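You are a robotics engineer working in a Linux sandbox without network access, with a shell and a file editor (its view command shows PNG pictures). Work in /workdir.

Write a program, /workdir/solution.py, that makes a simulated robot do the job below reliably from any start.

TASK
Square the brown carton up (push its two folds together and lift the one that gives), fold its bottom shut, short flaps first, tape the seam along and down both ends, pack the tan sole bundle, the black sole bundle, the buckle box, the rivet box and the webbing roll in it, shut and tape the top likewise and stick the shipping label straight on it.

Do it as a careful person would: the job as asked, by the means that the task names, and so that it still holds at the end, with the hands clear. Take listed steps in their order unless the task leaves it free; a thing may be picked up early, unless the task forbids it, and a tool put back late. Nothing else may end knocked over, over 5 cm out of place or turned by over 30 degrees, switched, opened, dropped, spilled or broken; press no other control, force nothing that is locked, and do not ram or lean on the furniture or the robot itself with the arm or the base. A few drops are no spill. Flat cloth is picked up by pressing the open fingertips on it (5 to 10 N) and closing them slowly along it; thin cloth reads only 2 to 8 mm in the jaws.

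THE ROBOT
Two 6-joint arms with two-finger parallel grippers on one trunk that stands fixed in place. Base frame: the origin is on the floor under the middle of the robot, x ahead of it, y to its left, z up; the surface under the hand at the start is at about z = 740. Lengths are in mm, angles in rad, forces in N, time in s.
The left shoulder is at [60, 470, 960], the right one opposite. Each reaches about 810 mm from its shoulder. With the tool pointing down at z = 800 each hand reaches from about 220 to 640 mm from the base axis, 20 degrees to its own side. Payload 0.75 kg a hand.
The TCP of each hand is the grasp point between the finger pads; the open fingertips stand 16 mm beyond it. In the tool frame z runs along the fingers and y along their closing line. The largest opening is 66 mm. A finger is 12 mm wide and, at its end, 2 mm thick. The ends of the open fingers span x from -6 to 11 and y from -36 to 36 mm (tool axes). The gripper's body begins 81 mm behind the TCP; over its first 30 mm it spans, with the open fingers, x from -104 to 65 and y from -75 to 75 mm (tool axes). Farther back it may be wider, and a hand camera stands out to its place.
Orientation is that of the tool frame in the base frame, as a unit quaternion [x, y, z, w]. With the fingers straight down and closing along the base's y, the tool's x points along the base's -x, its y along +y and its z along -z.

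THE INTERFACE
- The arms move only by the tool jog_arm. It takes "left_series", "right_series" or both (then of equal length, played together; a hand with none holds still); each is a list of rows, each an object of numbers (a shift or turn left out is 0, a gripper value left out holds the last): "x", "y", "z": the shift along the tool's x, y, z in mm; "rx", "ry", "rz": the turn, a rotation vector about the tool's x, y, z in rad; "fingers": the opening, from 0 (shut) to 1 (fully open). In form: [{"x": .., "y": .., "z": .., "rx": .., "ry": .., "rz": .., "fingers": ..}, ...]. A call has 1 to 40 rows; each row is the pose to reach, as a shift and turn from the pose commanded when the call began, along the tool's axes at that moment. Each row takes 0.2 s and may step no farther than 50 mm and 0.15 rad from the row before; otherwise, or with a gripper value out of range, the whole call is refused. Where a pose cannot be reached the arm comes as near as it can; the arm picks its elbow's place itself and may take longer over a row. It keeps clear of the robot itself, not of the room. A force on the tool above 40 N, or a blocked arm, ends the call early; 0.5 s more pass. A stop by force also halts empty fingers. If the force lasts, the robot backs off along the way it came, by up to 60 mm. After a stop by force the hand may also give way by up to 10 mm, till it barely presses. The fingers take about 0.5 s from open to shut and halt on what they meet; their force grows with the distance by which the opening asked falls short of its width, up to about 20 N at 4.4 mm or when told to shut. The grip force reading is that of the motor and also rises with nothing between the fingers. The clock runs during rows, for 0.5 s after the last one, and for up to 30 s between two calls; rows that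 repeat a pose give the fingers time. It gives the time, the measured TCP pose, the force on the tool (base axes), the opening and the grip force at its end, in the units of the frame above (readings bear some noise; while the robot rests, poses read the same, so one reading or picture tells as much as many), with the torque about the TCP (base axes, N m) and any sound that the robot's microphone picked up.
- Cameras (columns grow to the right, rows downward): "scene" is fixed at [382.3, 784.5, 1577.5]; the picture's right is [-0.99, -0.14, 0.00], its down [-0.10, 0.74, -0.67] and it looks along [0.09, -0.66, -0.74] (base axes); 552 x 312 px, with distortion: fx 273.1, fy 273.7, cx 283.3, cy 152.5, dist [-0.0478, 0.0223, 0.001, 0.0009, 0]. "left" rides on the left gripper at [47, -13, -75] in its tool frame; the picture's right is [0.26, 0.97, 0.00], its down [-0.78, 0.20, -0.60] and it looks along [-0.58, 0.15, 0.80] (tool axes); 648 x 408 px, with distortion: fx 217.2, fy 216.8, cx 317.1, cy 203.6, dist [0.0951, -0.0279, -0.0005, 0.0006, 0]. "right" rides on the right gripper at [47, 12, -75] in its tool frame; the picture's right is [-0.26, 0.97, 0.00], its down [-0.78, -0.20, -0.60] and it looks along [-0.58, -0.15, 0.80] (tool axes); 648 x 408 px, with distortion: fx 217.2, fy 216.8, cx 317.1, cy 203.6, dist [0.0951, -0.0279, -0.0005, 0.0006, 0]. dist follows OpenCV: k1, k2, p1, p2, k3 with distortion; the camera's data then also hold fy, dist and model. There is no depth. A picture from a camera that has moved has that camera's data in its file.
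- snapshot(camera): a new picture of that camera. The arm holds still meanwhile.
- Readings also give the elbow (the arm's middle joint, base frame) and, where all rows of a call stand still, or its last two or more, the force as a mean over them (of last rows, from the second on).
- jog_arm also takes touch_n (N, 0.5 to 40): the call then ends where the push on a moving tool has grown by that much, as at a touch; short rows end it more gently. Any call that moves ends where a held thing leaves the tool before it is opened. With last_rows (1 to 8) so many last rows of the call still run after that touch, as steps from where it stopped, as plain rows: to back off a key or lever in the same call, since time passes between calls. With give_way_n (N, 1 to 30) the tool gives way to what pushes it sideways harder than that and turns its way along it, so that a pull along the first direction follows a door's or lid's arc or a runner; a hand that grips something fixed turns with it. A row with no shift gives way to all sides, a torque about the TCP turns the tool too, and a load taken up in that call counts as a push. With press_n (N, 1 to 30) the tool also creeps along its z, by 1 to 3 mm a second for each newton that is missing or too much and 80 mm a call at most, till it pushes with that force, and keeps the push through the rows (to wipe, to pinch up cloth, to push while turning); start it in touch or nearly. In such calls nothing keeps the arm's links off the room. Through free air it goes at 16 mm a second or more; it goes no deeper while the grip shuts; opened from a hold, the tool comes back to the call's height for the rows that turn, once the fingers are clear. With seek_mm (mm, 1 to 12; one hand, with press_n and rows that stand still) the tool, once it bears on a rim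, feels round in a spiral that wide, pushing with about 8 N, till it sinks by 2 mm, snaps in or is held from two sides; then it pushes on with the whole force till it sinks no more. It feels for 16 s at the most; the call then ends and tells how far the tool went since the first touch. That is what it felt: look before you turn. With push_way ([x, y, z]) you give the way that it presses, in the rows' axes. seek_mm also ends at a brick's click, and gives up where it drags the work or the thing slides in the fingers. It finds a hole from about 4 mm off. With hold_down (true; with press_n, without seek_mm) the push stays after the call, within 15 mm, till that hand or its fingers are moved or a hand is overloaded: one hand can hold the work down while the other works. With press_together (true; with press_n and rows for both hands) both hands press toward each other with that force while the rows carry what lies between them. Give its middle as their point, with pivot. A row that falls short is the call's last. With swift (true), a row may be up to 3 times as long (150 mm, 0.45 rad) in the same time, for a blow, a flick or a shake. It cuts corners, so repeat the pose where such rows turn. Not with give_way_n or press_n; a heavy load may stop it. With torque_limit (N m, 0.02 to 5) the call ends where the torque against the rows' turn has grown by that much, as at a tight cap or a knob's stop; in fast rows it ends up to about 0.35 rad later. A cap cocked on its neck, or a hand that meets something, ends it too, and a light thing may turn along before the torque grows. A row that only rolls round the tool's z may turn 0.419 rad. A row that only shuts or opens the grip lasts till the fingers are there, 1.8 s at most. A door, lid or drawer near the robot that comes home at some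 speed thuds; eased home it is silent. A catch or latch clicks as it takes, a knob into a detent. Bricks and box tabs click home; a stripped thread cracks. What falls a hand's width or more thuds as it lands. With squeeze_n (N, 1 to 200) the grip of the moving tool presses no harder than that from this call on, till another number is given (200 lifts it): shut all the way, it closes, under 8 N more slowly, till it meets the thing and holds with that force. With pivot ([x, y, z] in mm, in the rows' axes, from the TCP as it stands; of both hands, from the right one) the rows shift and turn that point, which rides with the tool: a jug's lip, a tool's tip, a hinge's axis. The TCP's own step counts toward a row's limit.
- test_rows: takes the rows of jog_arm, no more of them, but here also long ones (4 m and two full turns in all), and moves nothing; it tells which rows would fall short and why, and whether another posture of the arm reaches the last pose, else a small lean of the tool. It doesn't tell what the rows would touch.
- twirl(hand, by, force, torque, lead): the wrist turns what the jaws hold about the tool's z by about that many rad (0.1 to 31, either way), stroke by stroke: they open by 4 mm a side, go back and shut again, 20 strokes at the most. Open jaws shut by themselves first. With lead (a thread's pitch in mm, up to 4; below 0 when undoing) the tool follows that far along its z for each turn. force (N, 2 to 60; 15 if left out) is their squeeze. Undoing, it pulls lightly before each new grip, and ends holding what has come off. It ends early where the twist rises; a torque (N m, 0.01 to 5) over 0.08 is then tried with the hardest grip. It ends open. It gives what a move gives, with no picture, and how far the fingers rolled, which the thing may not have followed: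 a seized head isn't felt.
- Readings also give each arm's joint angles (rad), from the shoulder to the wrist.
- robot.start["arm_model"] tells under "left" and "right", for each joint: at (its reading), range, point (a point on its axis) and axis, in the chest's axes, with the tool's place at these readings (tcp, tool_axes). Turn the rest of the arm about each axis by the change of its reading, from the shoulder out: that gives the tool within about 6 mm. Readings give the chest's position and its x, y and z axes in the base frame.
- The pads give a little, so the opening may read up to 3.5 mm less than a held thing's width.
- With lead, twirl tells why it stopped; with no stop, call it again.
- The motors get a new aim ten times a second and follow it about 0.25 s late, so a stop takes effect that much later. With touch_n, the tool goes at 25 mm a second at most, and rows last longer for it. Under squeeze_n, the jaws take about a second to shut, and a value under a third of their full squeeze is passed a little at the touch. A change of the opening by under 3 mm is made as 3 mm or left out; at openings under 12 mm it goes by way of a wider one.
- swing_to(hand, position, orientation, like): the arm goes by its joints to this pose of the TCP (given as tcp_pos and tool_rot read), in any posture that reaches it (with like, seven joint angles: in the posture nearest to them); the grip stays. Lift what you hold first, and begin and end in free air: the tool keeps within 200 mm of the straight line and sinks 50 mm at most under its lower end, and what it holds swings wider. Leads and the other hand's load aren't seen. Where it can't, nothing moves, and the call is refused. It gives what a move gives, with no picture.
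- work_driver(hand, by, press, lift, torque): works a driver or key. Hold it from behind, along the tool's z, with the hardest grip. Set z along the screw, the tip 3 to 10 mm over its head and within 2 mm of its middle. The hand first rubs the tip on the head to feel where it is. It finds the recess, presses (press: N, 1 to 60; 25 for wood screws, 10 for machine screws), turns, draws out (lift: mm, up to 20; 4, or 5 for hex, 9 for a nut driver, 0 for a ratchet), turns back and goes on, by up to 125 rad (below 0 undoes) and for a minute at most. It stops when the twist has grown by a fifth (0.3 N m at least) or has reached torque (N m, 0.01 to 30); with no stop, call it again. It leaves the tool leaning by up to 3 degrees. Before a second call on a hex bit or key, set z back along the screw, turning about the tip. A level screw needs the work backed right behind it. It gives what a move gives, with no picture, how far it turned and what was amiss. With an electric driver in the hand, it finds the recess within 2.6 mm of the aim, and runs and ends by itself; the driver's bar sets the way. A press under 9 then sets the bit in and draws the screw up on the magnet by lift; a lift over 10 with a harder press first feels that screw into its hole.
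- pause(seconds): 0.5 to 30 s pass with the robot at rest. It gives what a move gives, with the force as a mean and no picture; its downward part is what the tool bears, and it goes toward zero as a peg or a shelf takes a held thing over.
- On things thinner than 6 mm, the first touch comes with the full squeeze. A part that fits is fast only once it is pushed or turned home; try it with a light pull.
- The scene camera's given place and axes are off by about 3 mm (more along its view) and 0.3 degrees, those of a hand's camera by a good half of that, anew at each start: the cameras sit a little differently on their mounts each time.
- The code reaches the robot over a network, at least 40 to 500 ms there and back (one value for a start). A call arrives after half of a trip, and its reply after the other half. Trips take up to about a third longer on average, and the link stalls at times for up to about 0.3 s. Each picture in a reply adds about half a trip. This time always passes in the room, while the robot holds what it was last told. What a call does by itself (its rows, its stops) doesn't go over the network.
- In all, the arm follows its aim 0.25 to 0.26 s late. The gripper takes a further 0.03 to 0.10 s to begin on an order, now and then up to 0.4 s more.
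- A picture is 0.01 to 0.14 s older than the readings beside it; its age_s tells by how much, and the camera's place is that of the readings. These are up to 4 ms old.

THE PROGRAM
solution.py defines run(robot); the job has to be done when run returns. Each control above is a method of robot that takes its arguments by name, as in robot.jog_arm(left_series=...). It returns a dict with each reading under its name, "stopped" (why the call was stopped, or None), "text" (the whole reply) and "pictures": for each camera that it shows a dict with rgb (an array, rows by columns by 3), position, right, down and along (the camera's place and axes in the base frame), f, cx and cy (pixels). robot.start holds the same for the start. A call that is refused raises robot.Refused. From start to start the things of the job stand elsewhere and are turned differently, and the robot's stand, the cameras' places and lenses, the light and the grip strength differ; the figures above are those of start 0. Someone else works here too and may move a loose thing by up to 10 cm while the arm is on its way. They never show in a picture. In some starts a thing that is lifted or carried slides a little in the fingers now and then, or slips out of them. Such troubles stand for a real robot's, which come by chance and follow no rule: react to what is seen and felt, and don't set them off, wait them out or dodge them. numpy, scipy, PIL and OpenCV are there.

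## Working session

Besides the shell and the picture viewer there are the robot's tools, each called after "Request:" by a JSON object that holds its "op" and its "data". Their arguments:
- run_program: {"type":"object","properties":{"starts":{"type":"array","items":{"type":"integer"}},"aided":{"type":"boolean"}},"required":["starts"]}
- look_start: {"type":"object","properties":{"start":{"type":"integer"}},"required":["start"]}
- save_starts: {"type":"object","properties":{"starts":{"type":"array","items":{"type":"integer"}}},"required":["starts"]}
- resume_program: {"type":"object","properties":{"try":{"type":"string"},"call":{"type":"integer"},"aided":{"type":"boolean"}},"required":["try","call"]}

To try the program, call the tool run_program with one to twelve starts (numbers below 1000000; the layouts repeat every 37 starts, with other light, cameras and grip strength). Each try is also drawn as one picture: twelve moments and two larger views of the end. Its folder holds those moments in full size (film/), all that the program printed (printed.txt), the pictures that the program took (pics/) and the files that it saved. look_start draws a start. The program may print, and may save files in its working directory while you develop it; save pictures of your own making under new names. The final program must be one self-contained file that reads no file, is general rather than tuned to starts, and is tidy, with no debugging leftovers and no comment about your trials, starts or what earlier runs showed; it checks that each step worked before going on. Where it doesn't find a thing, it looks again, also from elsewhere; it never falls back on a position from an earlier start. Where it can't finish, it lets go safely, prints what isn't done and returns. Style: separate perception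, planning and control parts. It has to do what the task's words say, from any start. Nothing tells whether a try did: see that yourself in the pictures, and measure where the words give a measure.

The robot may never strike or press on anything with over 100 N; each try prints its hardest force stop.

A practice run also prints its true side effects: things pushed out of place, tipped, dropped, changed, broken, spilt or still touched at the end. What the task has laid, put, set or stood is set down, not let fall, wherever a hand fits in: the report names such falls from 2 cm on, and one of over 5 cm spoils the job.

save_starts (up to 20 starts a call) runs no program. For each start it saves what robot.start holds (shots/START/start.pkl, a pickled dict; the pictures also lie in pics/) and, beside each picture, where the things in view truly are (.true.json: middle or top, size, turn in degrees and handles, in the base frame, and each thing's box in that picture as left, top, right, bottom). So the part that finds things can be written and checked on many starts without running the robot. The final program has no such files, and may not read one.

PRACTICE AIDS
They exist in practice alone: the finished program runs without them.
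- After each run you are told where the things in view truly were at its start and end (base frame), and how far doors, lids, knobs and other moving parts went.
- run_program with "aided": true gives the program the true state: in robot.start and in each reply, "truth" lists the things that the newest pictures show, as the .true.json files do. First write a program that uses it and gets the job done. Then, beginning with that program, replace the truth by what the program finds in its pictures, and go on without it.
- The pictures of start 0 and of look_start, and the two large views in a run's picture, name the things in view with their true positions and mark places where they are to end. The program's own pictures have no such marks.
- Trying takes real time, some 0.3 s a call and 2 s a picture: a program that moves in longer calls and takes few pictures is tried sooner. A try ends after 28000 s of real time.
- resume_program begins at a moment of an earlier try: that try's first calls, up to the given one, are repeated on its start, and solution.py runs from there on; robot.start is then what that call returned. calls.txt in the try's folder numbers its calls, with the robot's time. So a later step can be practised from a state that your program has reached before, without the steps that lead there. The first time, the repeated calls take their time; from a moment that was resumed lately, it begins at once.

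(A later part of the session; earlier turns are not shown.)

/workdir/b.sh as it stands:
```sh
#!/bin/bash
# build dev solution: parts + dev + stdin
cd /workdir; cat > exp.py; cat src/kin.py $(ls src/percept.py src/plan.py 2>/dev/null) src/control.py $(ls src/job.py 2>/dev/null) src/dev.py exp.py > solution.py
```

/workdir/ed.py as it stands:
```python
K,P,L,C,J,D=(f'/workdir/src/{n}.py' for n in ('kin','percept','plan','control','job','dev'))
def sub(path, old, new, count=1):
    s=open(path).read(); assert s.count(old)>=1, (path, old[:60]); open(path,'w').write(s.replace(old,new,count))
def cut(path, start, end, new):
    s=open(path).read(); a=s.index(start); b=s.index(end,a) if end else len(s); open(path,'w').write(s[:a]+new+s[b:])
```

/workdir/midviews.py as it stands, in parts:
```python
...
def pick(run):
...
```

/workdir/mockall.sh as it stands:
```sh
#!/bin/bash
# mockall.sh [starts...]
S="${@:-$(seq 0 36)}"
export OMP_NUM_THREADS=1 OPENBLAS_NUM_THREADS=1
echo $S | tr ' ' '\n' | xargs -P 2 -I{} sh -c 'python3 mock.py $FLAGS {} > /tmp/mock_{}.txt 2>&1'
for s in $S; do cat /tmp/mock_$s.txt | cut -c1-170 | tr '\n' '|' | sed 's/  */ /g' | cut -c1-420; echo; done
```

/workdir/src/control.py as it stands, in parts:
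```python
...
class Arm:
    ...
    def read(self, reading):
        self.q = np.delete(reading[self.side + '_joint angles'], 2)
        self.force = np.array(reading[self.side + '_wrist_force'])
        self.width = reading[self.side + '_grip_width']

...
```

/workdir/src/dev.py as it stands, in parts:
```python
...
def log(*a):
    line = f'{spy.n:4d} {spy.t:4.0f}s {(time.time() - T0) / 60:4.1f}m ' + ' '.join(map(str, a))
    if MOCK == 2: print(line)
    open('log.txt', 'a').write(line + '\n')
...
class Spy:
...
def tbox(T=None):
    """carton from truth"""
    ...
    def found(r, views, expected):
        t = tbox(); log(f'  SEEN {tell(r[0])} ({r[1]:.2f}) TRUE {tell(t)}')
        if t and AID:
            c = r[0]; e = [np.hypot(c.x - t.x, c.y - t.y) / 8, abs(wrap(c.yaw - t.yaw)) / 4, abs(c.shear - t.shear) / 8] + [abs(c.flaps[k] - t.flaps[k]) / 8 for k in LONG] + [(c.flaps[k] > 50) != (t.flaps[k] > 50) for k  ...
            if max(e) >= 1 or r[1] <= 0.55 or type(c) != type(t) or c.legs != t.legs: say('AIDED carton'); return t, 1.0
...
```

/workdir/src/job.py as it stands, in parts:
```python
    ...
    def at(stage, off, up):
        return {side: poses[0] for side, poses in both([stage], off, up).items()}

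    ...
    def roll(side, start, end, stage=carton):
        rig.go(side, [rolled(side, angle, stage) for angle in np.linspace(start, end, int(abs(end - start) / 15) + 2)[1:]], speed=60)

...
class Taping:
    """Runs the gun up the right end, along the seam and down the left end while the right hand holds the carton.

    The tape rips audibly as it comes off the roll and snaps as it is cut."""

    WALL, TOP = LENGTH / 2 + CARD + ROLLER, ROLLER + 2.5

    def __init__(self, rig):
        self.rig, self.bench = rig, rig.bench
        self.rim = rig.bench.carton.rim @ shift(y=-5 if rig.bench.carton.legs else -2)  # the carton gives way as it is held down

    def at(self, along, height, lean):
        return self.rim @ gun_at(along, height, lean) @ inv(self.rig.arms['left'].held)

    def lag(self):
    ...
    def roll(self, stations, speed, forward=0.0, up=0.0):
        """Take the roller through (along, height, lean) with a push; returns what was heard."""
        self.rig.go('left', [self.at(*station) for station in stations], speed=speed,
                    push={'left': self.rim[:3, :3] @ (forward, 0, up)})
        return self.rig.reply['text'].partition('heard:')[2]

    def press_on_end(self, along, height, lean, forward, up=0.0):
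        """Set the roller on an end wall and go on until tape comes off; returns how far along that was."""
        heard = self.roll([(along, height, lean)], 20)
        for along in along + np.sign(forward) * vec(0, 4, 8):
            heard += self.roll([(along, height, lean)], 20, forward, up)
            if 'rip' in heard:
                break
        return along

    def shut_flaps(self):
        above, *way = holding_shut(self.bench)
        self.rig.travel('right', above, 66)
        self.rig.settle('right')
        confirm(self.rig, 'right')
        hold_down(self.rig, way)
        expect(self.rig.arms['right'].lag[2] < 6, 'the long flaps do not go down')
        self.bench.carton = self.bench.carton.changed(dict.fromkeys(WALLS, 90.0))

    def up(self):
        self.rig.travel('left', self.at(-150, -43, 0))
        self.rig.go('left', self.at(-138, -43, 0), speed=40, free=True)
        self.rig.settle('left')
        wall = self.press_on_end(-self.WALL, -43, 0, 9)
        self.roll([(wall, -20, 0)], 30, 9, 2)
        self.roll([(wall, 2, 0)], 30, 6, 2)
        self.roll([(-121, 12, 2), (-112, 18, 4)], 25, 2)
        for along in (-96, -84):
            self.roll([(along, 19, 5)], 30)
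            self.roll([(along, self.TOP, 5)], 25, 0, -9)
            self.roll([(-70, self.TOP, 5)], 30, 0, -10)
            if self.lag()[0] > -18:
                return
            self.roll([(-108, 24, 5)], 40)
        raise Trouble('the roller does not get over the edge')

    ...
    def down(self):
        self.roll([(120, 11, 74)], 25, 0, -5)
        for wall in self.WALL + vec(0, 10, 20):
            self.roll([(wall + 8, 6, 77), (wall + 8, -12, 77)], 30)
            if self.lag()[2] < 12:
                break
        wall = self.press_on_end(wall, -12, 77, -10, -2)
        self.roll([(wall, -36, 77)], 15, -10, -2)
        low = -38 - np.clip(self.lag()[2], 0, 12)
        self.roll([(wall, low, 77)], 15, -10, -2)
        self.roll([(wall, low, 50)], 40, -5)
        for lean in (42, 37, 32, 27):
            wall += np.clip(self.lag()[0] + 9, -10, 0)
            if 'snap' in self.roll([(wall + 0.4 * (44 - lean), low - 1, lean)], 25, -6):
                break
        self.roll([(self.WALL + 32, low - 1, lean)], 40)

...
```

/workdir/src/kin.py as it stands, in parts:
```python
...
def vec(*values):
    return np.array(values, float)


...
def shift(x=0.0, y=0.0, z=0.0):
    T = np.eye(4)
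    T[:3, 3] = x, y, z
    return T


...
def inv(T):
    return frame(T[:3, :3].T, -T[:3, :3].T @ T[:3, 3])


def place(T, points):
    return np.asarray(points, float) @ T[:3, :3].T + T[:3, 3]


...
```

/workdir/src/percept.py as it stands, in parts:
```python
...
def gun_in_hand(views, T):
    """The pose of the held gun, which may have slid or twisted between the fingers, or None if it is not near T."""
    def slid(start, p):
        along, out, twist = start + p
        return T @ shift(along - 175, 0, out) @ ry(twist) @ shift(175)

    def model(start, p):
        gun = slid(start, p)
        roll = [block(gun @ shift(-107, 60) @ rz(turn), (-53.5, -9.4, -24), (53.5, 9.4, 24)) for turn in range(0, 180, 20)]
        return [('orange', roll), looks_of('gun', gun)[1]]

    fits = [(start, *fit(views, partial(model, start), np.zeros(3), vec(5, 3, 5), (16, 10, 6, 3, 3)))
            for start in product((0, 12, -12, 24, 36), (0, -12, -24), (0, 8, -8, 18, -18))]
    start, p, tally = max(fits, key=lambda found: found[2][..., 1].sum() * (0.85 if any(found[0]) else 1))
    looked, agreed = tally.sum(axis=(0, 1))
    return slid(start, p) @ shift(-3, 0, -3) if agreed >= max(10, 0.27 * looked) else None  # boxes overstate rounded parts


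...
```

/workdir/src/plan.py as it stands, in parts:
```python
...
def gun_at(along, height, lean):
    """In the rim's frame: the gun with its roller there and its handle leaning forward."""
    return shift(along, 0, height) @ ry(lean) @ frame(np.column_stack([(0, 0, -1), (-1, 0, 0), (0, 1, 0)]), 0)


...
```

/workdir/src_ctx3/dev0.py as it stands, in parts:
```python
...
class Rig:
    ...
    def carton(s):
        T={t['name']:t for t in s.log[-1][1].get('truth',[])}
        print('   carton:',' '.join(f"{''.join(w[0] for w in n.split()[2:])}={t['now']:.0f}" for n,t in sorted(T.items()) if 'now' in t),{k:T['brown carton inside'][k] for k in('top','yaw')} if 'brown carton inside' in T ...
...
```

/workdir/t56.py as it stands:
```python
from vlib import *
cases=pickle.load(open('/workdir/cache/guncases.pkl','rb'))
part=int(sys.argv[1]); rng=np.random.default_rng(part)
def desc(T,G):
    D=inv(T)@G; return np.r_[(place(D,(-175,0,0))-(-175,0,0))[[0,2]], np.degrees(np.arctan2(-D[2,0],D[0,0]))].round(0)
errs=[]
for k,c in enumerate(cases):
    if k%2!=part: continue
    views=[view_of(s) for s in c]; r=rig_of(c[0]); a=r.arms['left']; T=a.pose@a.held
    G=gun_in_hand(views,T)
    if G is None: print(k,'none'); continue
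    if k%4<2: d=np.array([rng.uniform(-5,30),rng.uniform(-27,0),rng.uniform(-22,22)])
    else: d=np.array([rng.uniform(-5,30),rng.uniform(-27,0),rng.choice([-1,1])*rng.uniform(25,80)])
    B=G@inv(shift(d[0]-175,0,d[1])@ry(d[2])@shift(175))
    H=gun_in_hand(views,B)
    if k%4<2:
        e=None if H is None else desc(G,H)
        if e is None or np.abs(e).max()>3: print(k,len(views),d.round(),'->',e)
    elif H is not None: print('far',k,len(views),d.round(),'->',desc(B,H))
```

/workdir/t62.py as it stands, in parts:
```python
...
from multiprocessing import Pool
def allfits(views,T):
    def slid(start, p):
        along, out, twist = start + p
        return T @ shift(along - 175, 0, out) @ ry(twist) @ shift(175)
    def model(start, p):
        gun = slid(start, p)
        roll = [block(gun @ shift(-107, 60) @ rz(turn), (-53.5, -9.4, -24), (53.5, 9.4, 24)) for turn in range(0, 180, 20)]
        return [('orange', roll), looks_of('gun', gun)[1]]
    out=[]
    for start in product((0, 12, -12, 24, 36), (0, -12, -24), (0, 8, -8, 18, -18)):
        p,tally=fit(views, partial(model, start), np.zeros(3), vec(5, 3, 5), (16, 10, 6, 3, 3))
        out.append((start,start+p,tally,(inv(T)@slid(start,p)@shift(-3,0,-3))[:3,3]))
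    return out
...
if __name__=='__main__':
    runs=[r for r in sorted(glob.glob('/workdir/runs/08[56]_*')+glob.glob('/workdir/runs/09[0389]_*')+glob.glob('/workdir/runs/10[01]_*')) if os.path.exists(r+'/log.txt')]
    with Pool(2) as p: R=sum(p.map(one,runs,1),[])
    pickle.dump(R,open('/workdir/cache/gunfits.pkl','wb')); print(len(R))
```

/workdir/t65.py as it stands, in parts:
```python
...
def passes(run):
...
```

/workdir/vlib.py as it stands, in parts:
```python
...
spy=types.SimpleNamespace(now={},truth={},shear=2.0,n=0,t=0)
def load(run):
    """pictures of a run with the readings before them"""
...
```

```bash
cd /workdir && sed -n 1,94p src/dev.py | grep -n "truth\|def tbox" | cut -c1-220; python3 - <<'E'
import pickle
L=pickle.load(open('/workdir/runs/103_start490/log.pkl','rb'))
x=L[649]; print(x.keys(), [k for k in x['reply']]); t=x.get('truth') or x['reply'].get('truth'); print(str(t)[:700])
E
cat vlib.py | cut -c1-200
```

```text
18:        s.r = robot; s.Refused = robot.Refused; s.start = robot.start; s.n = 0; s.t = 0; s.truth = {}; s.log = []; s.rig = None; s.now = {}; s.tag = ''; s.shear = 2.0; s.inhand = {}
20:        s.now = {t['name']: t for t in r.get('truth', [])}; s.t = r.get('t', s.t)
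23:            if n in s.truth and n not in held and not n.startswith('brown') and 'centre' in t and not (s.rig.bench and n in s.rig.bench.packed):
24:                d = np.subtract(t['centre'], s.truth[n]['centre'])
32:        s.truth.update(s.now)
57:    if not MOCK: pickle.dump(dict(n=spy.n, state=state(), truth=spy.truth, step=spy.step), open(f'mark_{name}.pkl', 'wb')); pickle.dump(spy.log, open('log.pkl', 'wb'))
66:    """true carton frame from truth entries"""
84:def tbox(T=None):
85:    """carton from truth"""
90:    fl = {n.split()[2]: t['now'] for n, t in spy.truth.items() if n.endswith(up + ' flap')}
dict_keys(['n', 'name', 'tag', 'reply', 'state']) ['stopped', 'text', 't', 'left_tcp_pos', 'left_tool_rot', 'left_wrist_force', 'left_wrist_torque', 'left_grip_width', 'left_gripper_force', 'left_joint angles', 'left_elbow', 'right_tcp_pos', 'right_tool_rot', 'right_wrist_force', 'right_wrist_torque', 'right_grip_width', 'right_gripper_force', 'right_joint angles', 'right_elbow', "left joints allow a turn about the tool's z of", 'chest position', 'chest axes', 'truth', 'cams']
[{'name': 'brown carton', 'centre': [443.0, -33.0, 792.0], 'size': [220.0, 101.0, 4.0], 'yaw': -133.0, 'tilt': 90, 'foot_top_z': [742.0, 843.0]}, {'name': 'black sole bundle', 'centre': [348.0, -16.0, 766.0], 'size': [49.0, 129.0, 38.0], 'yaw': -137.0, 'tilt': 0, 'foot_top_z': [747.0, 786.0]}, {'name': 'rivet box', 'centre': [359.0, 57.0, 761.0], 'size': [42.0, 60.0, 32.0], 'yaw': -134.0, 'tilt': 5, 'foot_top_z': [743.0, 779.0]}, {'name': 'webbing roll', 'centre': [406.0, 11.0, 794.0], 'size': [54.0, 54.0, 25.0], 'yaw': -144.0, 'tilt': 4, 'foot_top_z': [779.0, 809.0]}, {'name': 'shipping label', 'centre': [525.0, 510.0, 824.0], 'size': [76.0, 114.0, 0.0], 'yaw': -90.0, 'tilt': 0, 'foot_top_z
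import pickle,numpy as np,cv2,sys,glob,types
for f in ('kin','percept','plan','control','job','dev'): exec(compile(open(f'/workdir/src/{f}.py').read(),f'/workdir/src/{f}.py','exec'))
spy=types.SimpleNamespace(now={},truth={},shear=2.0,n=0,t=0)
def load(run):
    """pictures of a run with the readings before them"""
    lg=pickle.load(open(f'/workdir/runs/{run}/log.pkl','rb')); out=[]; last=None; truth={}
    for e in lg:
        r=e['reply']; now={t['name']:t for t in r.get('truth',[])}; truth=dict(truth,**now)
        if 'left_joint angles' in r: last=r
        for c,p in r['cams'].items():
            out.append(dict(n=e['n'],cam=c,meta=p,file=f'/workdir/runs/{run}/p{e["n"]:03d}_{c}.png',reading=last,truth=truth,now=now,state=e.get('state'),tag=e.get('tag')))
    return out
def rig_of(s):
    r=Rig(types.SimpleNamespace(start=s['reading']))
    if s['state']: restore(r,s['state'])
    r.take(s['reading']); spy.now,spy.truth=s['now'],s['truth']; return r
def pic(s): return dict(s['meta'],rgb=cv2.imread(s['file'])[:,:,::-1])
def view_of(s,things=False):
    r=rig_of(s); v=r.eyes.view(s['cam'],pic(s))
    if things: v.hide(r.bench.things(*r.bench.packed)+[place(a.pose,b) for a in r.arms.values() for b in a.load])
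    return v
def draw(v,parts,scale=1,wire=False):
    im=np.clip(v.rgb,0,255).astype(np.uint8)[:,:,::-1].copy(); im[v.hidden>0]=im[v.hidden>0]//2+np.uint8([40,0,0])
    im=cv2.resize(im,None,fx=scale,fy=scale,interpolation=cv2.INTER_CUBIC)
    for c,solids in parts:
        if wire:
            pairs=edges_of(solids); share=np.tile(np.linspace(0,1,25),len(pairs)); pairs=np.repeat(pairs,25,0)
        else: pairs,share,normal=v.outline(solids)
        if not len(pairs): continue
        px,ok=v.project(along_edges(np.concatenate(solids),pairs,share))
        for u in px[ok]: cv2.circle(im,tuple(np.round((u+.5)*scale-.5).astype(int).tolist()),0 if wire else 1,(255,0,255),-1)
    return im
def tile(ims,cols,path):
    H=max(i.shape[0] for i in ims);W=max(i.shape[1] for i in ims); M=np.zeros(((len(ims)+cols-1)//cols*H,cols*W,3),np.uint8)
    for k,i in enumerate(ims): M[k//cols*H:k//cols*H+i.shape[0],k%cols*W:k%cols*W+i.shape[1]]=i
    cv2.imwrite(path,M)
def grey(a): return cv2.cvtColor(np.clip(128+127*a,0,255).astype(np.uint8),cv2.COLOR_GRAY2BGR)
def face(v,F,x0,x1,y0,y1,px=3,step=20):
    """picture rectified on the xy plane of frame F (x right, y up)"""
    Y,X=np.meshgrid(np.arange(y1,y0,-1/px),np.arange(x0,x1,1/px),indexing='ij')
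    p,ok=v.project(place(F,np.dstack([X,Y,0*X]).reshape(-1,3))); p=np.where(ok[:,None],p,-50).reshape(*X.shape,2)
    im=np.clip(v.sample(v.rgb,p),0,255).astype(np.uint8)[:,:,::-1].copy()
    for y in range(int(np.ceil(y0/step)*step),int(y1),step):
        r=int((y1-y)*px); cv2.putText(im,str(y),(0,r+4),0,.35,(0,255,255),1)
        for x in range(int(np.ceil(x0/step)*step),int(x1),step): cv2.circle(im,(int((x-x0)*px),r),1,(0,255,255),-1)
    for x in range(int(np.ceil(x0/step)*step),int(x1),step): cv2.putText(im,str(x),(int((x-x0)*px)-10,10),0,.35,(0,255,255),1)
    return im
```

```bash
cd /workdir && cat > t67.py <<'E'
from vlib import *
from t65 import passes
import os
def table(pats):
    out=[]
    for pat in pats:
      for run in sorted(glob.glob('/workdir/runs/'+pat)):
        if not os.path.exists(run+'/log.txt'): continue
        P=[p for p in passes(run) if len(p['rolls'])>12 and p['tape'] is not None]
        if not P: continue
        lg=pickle.load(open(run+'/log.pkl','rb')); truth={}; at={}
        for e in lg:
            now={t['name']:t for t in e['reply'].get('truth',[])}; truth=dict(truth,**now); at[e['n']]=(now,truth)
        for p in P:
            for r in p['rolls']:
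                spy.now,spy.truth=at[r['n']]; t=spy.now.get('red tape gun'); c=tbox(); r['y']=r['tw']=np.nan
                if t and c:
                    c0,h=(place(inv(c.rim),q) for q in (t['centre'],t['handles'][0]))
                    r['y']=c0[1]+(c0[1]-h[1])*141/93; r['tw']=np.degrees((c0[1]-h[1])/93)
            out.append(p)
    return out
if __name__=='__main__':
    P=table(sys.argv[1:]); rows=[]
    for p in P:
        R=p['rolls']; j=[i for i,r in enumerate(R) if r['lean']>70 and r['p'][2]<-25][0]; m=[i for i,r in enumerate(R) if 28<r['lean']<45][0]; u=[i for i,r in enumerate(R) if r['p'][2]>-30][0]
        rows.append((R[0]['y'],R[u-1]['y'],R[u]['y'],R[m]['y'],R[j]['y'],R[u-1]['t'][2],R[u-1]['tw'],p['run'][:3]+p['run'][9:]+p['kind'],[r['heard'].count('rip') for r in R[1:u+3]],''.join('.' if v<0.09 else '#' for v in p['tape']) or 'open'))
    print(np.nanpercentile([r[:7] for r in rows],[0,10,50,90,100],axis=0).T.round())
    rows.sort(key=lambda r:r[2])
    for k,r in enumerate(rows):
        if k<9 or k>len(rows)-4 or set(r[-1])!={'#'}: print(np.round(r[:7]),*r[7:])
E
python3 t67.py '08[56]_*' '090_*' '093_*' '098_*' '10[134]_*'
```

```text
[[-30. -11.  -3.   3.  26.]
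 [-34. -16.  -7.  -0.  17.]
 [-34. -17.  -9.  -3.  13.]
 [-23.  -2.   3.   8.  16.]
 [-28.  -3.   2.   8.  30.]
 [-51. -47. -42. -39. -35.]
 [-10.  -2.  -0.   0.   3.]]
[-30. -34. -34. -23. -28. -35. -10.] 104490U [0, 0, 0, 0, 0, 0] open
[-30. -32. -31. -23. -21. -39. -10.] 101474L [0, 0, 0, 0] open
[-17. -20. -23. -10.  -9. -44.  -5.] 103490U [0, 0, 0, 0] ..#############
[-14. -20. -20.   1.  30. -50.  -2.] 090265U [0, 1, 0, 0] ..#############
[-11. -17. -20.  -2.   0. -44.  -2.] 101475U [1, 1, 0, 0] ###############
[-14. -16. -19.  -0.  -1. -35.  -3.] 090247U [1, 0, 0, 0] ######.########
[-12. -13. -18.  -1.   1. -47.  -3.] 101466U [1, 1, 0, 0] ###############
[-10. -17. -17.  -2.   0. -46.  -1.] 101464U [1, 1, 1, 0] ###############
[ -8. -16. -17.  -3.  -4. -40.  -1.] 101464U [1, 0, 0, 0] ..#############
[  4.   0.  -3.  16.   8. -42.   3.] 098442L [1, 1, 0, 0] ###########.###
[  1.  -3.   0.   8.   0. -41.   0.] 090240L [1, 1, 0, 0] ###############
[ 18.  13.  11.  10.  -1. -42.   0.] 090245L [1, 1, 1, 0] ###############
[ 26.  17.  13.  -5. -18. -40.   1.] 103493L [1, 1, 0, 1] #############..
```

```bash
cd /workdir && sed -n 416,436p src/percept.py | cut -c1-190 && python3 - <<'E'
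s=open('t62.py').read()
s=s.replace("product((0, 12, -12, 24, 36), (0, -12, -24), (0, 8, -8, 18, -18))","product((0, 12, -12, 24, 36) if WIDE else (0, 12, 24), (0, 7, -7, -14, -24), (0, 8, -8, 18, -18) if WIDE else (0, 8, -8))").replace("vec(5, 3, 5)","SPREAD")
s=s.replace("def allfits","WIDE=False; SPREAD=vec(*map(float,sys.argv[2].split(',')))\ndef allfits").replace("10[01]_*","10[0134]_*").replace("gunfits.pkl'","gunfits'+sys.argv[1]+'.pkl'")
open('t62b.py','w').write(s)
E
time OMP_NUM_THREADS=1 python3 t62b.py A 5,3,5; OMP_NUM_THREADS=1 python3 t62b.py B 5,6,4
```

```text
def looks_of(name, T):
    """The coloured parts of a thing."""
    if name in BOARD_SIZES:
        return [('board', [board_solid(name, T)])]
    if name == 'flat':
        return [('board', [place(T @ shift(y=WIDTH / 2), plate) for plate in FLAT.values()])]
    if name == 'edge':
        return [('table', [block(T, (0, -500, -0.1), (12, 500, 0))])]
    if name == 'gun':
        return [('red', [disc(T @ shift(-107, 60, 25), 35.7)]), ('red', [block(T, (-293, 23, -16.5), (-166, 43, 16.5))])]
    if name == 'label':
        return [('white', boxes_of(name, T))]
    colour, middle, (length, width), height = MARKS[name]
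    if length == width:
        return [(colour, [disc(T @ shift(z=z), width / 2) for z in (2, height)])]
    return [(colour, [block(T @ shift(*middle), (-length / 2, -width / 2, 1), (length / 2, width / 2, height))])]


def moved_by(T, change):
    """A pose shifted and turned on the table."""
    return shift(*change[:2]) @ T @ rz(change[2])
157
157
real	2m52.240s
user	5m35.455s
sys	0m0.830s
```

```bash
cd /workdir && cat > t63.py <<'E'
import pickle,numpy as np,sys
def ev(R,name,pick,show=False):
    E=np.array([(lambda f:(f[0]-r[3],f[2]-r[4]))(pick(r[5])) for r in R]); two=np.array([r[2]>1 for r in R])
    print(f'{name:22}','mean',E.mean(0).round(1),'sd',E.std(0).round(1),'two-view sd',E[two].std(0).round(1),'n|z|>10',(abs(E[:,1])>10).sum(),'>14',(abs(E[:,1])>14).sum(),'max',abs(E).max(0).round())
    if show:
        for r,e in zip(R,E):
            if abs(e[1])>10: print('   ',r[:5],e.round())
for tag in 'AB':
    R=[r for r in pickle.load(open(f'/workdir/cache/gunfits{tag}.pkl','rb')) if r[0]!='100_start408']
    old=lambda F:[f for f in F if f[0][1] in (0,-14,-24)]
    tot=lambda f:f[2][...,1].sum()
    ev(R,tag+' old .85',lambda F:max(old(F),key=lambda f:tot(f)*(.85 if any(f[0]) else 1))[3])
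    ev(R,tag+' all .85',lambda F:max(F,key=lambda f:tot(f)*(.85 if any(f[0]) else 1))[3])
    ev(R,tag+' all twist pen',lambda F:max(F,key=lambda f:tot(f)*(1-.02*abs(f[1][2])))[3])
    ev(R,tag+' sqrt',lambda F:max(F,key=lambda f:np.sqrt(f[2][...,1].sum(0)+1).sum())[3])
    ev(R,tag+' prod',lambda F:max(F,key=lambda f:np.prod(f[2][...,1].sum(0)+3))[3],True)
    ev(R,tag+' prod .8',lambda F:max(F,key=lambda f:np.prod(f[2][...,1].sum(0)+3)*(.8 if any(f[0]) else 1))[3])
E
python3 t63.py
```

```text
A old .85              mean [-0.2  0.5] sd [2.2 5. ] two-view sd [1.9 9. ] n|z|>10 9 >14 3 max [ 5. 24.]
A all .85              mean [ 0.1 -0.2] sd [2.1 3.8] two-view sd [1.9 6.4] n|z|>10 2 >14 1 max [ 5. 20.]
A all twist pen        mean [ 0.7 -0.3] sd [2.  3.3] two-view sd [1.9 4.4] n|z|>10 0 >14 0 max [5. 8.]
A sqrt                 mean [ 0.5 -0.3] sd [1.9 3.2] two-view sd [1.7 3.3] n|z|>10 0 >14 0 max [5. 8.]
A prod                 mean [ 0.4 -0.4] sd [2.  3.2] two-view sd [1.7 3.2] n|z|>10 0 >14 0 max [5. 8.]
A prod .8              mean [ 0.1 -0.4] sd [2.1 3.2] two-view sd [1.7 3. ] n|z|>10 0 >14 0 max [5. 8.]
B old .85              mean [ 0.1 -0.3] sd [2.1 3.5] two-view sd [1.7 5. ] n|z|>10 2 >14 0 max [ 5. 13.]
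B all .85              mean [ 0.2 -0.2] sd [2.  3.6] two-view sd [1.8 5.2] n|z|>10 2 >14 0 max [ 5. 13.]
B all twist pen        mean [ 0.6 -0.3] sd [1.9 3.5] two-view sd [1.9 5. ] n|z|>10 1 >14 0 max [ 5. 13.]
B sqrt                 mean [ 0.4 -0.5] sd [1.9 3.4] two-view sd [1.9 4.2] n|z|>10 1 >14 0 max [ 5. 13.]
B prod                 mean [ 0.3 -0.5] sd [2.  3.5] two-view sd [1.9 4.4] n|z|>10 1 >14 0 max [ 5. 13.]
    ('099_start408', 607, 2, -3.0, -25.0) [ -1. -13.]
B prod .8              mean [ 0.1 -0.5] sd [2.1 3.4] two-view sd [1.9 4.6] n|z|>10 1 >14 0 max [ 5. 13.]
```

```bash
cd /workdir && python3 - <<'E'
from ed import *
sub(P,"product((0, 12, -12, 24, 36), (0, -12, -24), (0, 8, -8, 18, -18))]","product((0, 12, -12, 24, 36), (0, 7, -7, -14, -24), (0, 8, -8, 18, -18))]")
sub(P,"key=lambda found: found[2][..., 1].sum() * (0.85 if any(found[0]) else 1))","key=lambda found: np.prod(found[2][..., 1].sum(axis=0) + 3))  # both parts have to agree")
E
cat > t68.py <<'E'
from t67 import *
P=table(['08[56]_*','090_*','093_*','098_*','10[13]_*'])
for kind in 'LU':
    rows=[]
    for p in P:
        if p['kind']!=kind or not p['tape'] or abs(p['dh'])>3: continue
        R=p['rolls']; j=[i for i,r in enumerate(R) if r['lean']>70 and r['p'][2]<-25][0]; m=[i for i,r in enumerate(R) if 28<r['lean']<45][0]
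        rows.append([R[i]['y'] for i in (0,1,2,3,4,m-2,m-1,m,m+1,j-1,j,j+2)])
    print(kind,len(rows),'   set press -20 +2 edge top -70 90 108 farpress -36 lean50'); print(np.nanpercentile(rows,[5,50,95],axis=0).round())
E
python3 t68.py; sed -i 's/WIDE=False/WIDE=True/' t62b.py; OMP_NUM_THREADS=1 python3 t62b.py A 5,3,5; python3 t63.py | grep -A4 "^A prod  "
```

```text
L 31    set press -20 +2 edge top -70 90 108 farpress -36 lean50
[[ -8. -13. -16. -20.  -9.  -5.  -1.  -0.  -1.  -3.  -3.  -5.]
 [ -1.  -5.  -7. -11.  -3.   3.   6.   4.   5.   2.   3.   3.]
 [  6.   3.  -1.  -5.   5.  13.  14.  11.  12.   7.  10.  13.]]
U 35    set press -20 +2 edge top -70 90 108 farpress -36 lean50
[[-14. -18. -20. -21. -14. -10.  -6.  -2.  -2.  -2.  -4.  -5.]
 [ -4.  -8. -11. -13.  -6.  -0.   2.   3.   4.   1.   1.   2.]
 [  1.  -4.  -6.  -9.  -2.   4.   7.   8.   8.  11.  16.  18.]]
157
A prod                 mean [ 0.3 -0.4] sd [2.  3.2] two-view sd [1.7 3.2] n|z|>10 0 >14 0 max [5. 8.]
A prod .8              mean [ 0.1 -0.4] sd [2.2 3.2] two-view sd [1.7 3. ] n|z|>10 0 >14 0 max [5. 8.]
B old .85              mean [ 0.1 -0.3] sd [2.1 3.5] two-view sd [1.7 5. ] n|z|>10 2 >14 0 max [ 5. 13.]
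B all .85              mean [ 0.2 -0.2] sd [2.  3.6] two-view sd [1.8 5.2] n|z|>10 2 >14 0 max [ 5. 13.]
B all twist pen        mean [ 0.6 -0.3] sd [1.9 3.5] two-view sd [1.9 5. ] n|z|>10 1 >14 0 max [ 5. 13.]
```

```bash
cd /workdir && export OMP_NUM_THREADS=1; (timeout 570 python3 -u t56.py 0 > /tmp/a0.txt & timeout 570 python3 -u t56.py 1 > /tmp/a1.txt; wait); cat /tmp/a0.txt /tmp/a1.txt; python3 -c "
import pickle; print(len(pickle.load(open('cache/guncases.pkl','rb'))))"
```

```text
4 1 [ 21. -12.  19.] -> [ 4.  0. -1.]
8 1 [ -4.  -7. -14.] -> [ 5.  1. -1.]
far 18 1 [18. -8. 32.] -> [19. -3. 21.]
64 1 [  4. -12.  -3.] -> [ 5.  1. -0.]
13 1 [ 21. -19.  -1.] -> [-5.  1.  1.]
41 1 [  5. -21.   6.] -> [-0. -4. -4.]
89 1 [ -0. -13.  13.] -> [-1. 11. -8.]
far 91 1 [ 5. -6. 33.] -> [ 6. -2. 21.]
97
```

```bash
cd /workdir && python3 - <<'E'
from ed import *
sub(J,"""    The tape rips audibly as it comes off the roll and snaps as it is cut.""","""    The tape takes only close to the seam, and snaps audibly as it is cut.""")
sub(J,"shift(y=-5 if rig.bench.carton.legs else -2)","shift(y=-8 if rig.bench.carton.legs else -4)")
sub(J,"""        return self.rim @ gun_at(along, height, lean) @ inv(self.rig.arms['left'].held)
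""","""        aside = np.interp(along, (-120, -96), (10, 0))  # the arm swerves as it pushes on the right end
        return self.rim @ shift(y=aside) @ gun_at(along, height, lean) @ inv(self.rig.arms['left'].held)
""")
cut(J,"    def press_on_end(","    def shut_flaps(",'''    def press_on_end(self, along, height, lean, forward, up=0.0):
        """Set the roller on an end wall, and only then press it on."""
        self.roll([(along, height, lean)], 20)
        self.roll([(along, height, lean)], 20, forward, up)

''')
sub(J,"""        wall = self.press_on_end(-self.WALL, -43, 0, 9)
        self.roll([(wall, -20, 0)], 30, 9, 2)
        self.roll([(wall, 2, 0)], 30, 6, 2)
""","""        self.press_on_end(-self.WALL, -43, 0, 9)
        self.roll([(-self.WALL, -20, 0)], 30, 9, 2)
        self.roll([(-self.WALL, 2, 0)], 30, 6, 2)
""")
sub(J,"        wall = self.press_on_end(wall, -12, 77, -10, -2)\n","        self.press_on_end(wall, -12, 77, -10, -2)\n")
E
sed -n '/^class Taping/,/def shut_flaps/p' src/job.py
./b.sh <<'E'
AID=False
E
./mockall.sh 0 6 18 22 35 3 9 14 2>&1 | grep -v '^$'
```

```text
class Taping:
    """Runs the gun up the right end, along the seam and down the left end while the right hand holds the carton.

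    The tape takes only close to the seam, and snaps audibly as it is cut."""

    WALL, TOP = LENGTH / 2 + CARD + ROLLER, ROLLER + 2.5

    def __init__(self, rig):
        self.rig, self.bench = rig, rig.bench
        self.rim = rig.bench.carton.rim @ shift(y=-8 if rig.bench.carton.legs else -4)  # the carton gives way as it is held down

    def at(self, along, height, lean):
        aside = np.interp(along, (-120, -96), (10, 0))  # the arm swerves as it pushes on the right end
        return self.rim @ shift(y=aside) @ gun_at(along, height, lean) @ inv(self.rig.arms['left'].held)

    def lag(self):
        """How far the roller is from where it was sent, in the rim's frame."""
        arm = self.rig.arms['left']
        return ((arm.pose - arm.goal) @ arm.held)[:3, 3] @ self.rim[:3, :3]

    def roll(self, stations, speed, forward=0.0, up=0.0):
        """Take the roller through (along, height, lean) with a push; returns what was heard."""
        self.rig.go('left', [self.at(*station) for station in stations], speed=speed,
                    push={'left': self.rim[:3, :3] @ (forward, 0, up)})
        return self.rig.reply['text'].partition('heard:')[2]

    def press_on_end(self, along, height, lean, forward, up=0.0):
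        """Set the roller on an end wall, and only then press it on."""
        self.roll([(along, height, lean)], 20)
        self.roll([(along, height, lean)], 20, forward, up)

    def shut_flaps(self):
[0] 490 finished| calls 492 sim 1183s cpu 32s|
[6] 509 finished| calls 511 sim 1207s cpu 33s open_tube/r/tan s:2|
[18] 489 finished| calls 491 sim 1178s cpu 44s|
[22] 504 finished| calls 506 sim 1210s cpu 34s open_tube/l/gun:3|
[35] 502 finished| calls 504 sim 1189s cpu 34s shift_flat/l/gun:3 shift_flat/r/tan s:3 open_tube/l/gun:2 open_tube/r/tan s:-3|
[3] 503 finished| calls 505 sim 1195s cpu 31s open_tube/l/gun:1|
[9] 501 finished| calls 503 sim 1204s cpu 40s shift_flat/l/gun:-2 shift_flat/r/tan s:1 open_tube/l/gun:-0 open_tube/r/tan s:2|
[14] 503 finished| calls 505 sim 1208s cpu 51s open_tube/l/gun:-1|
```

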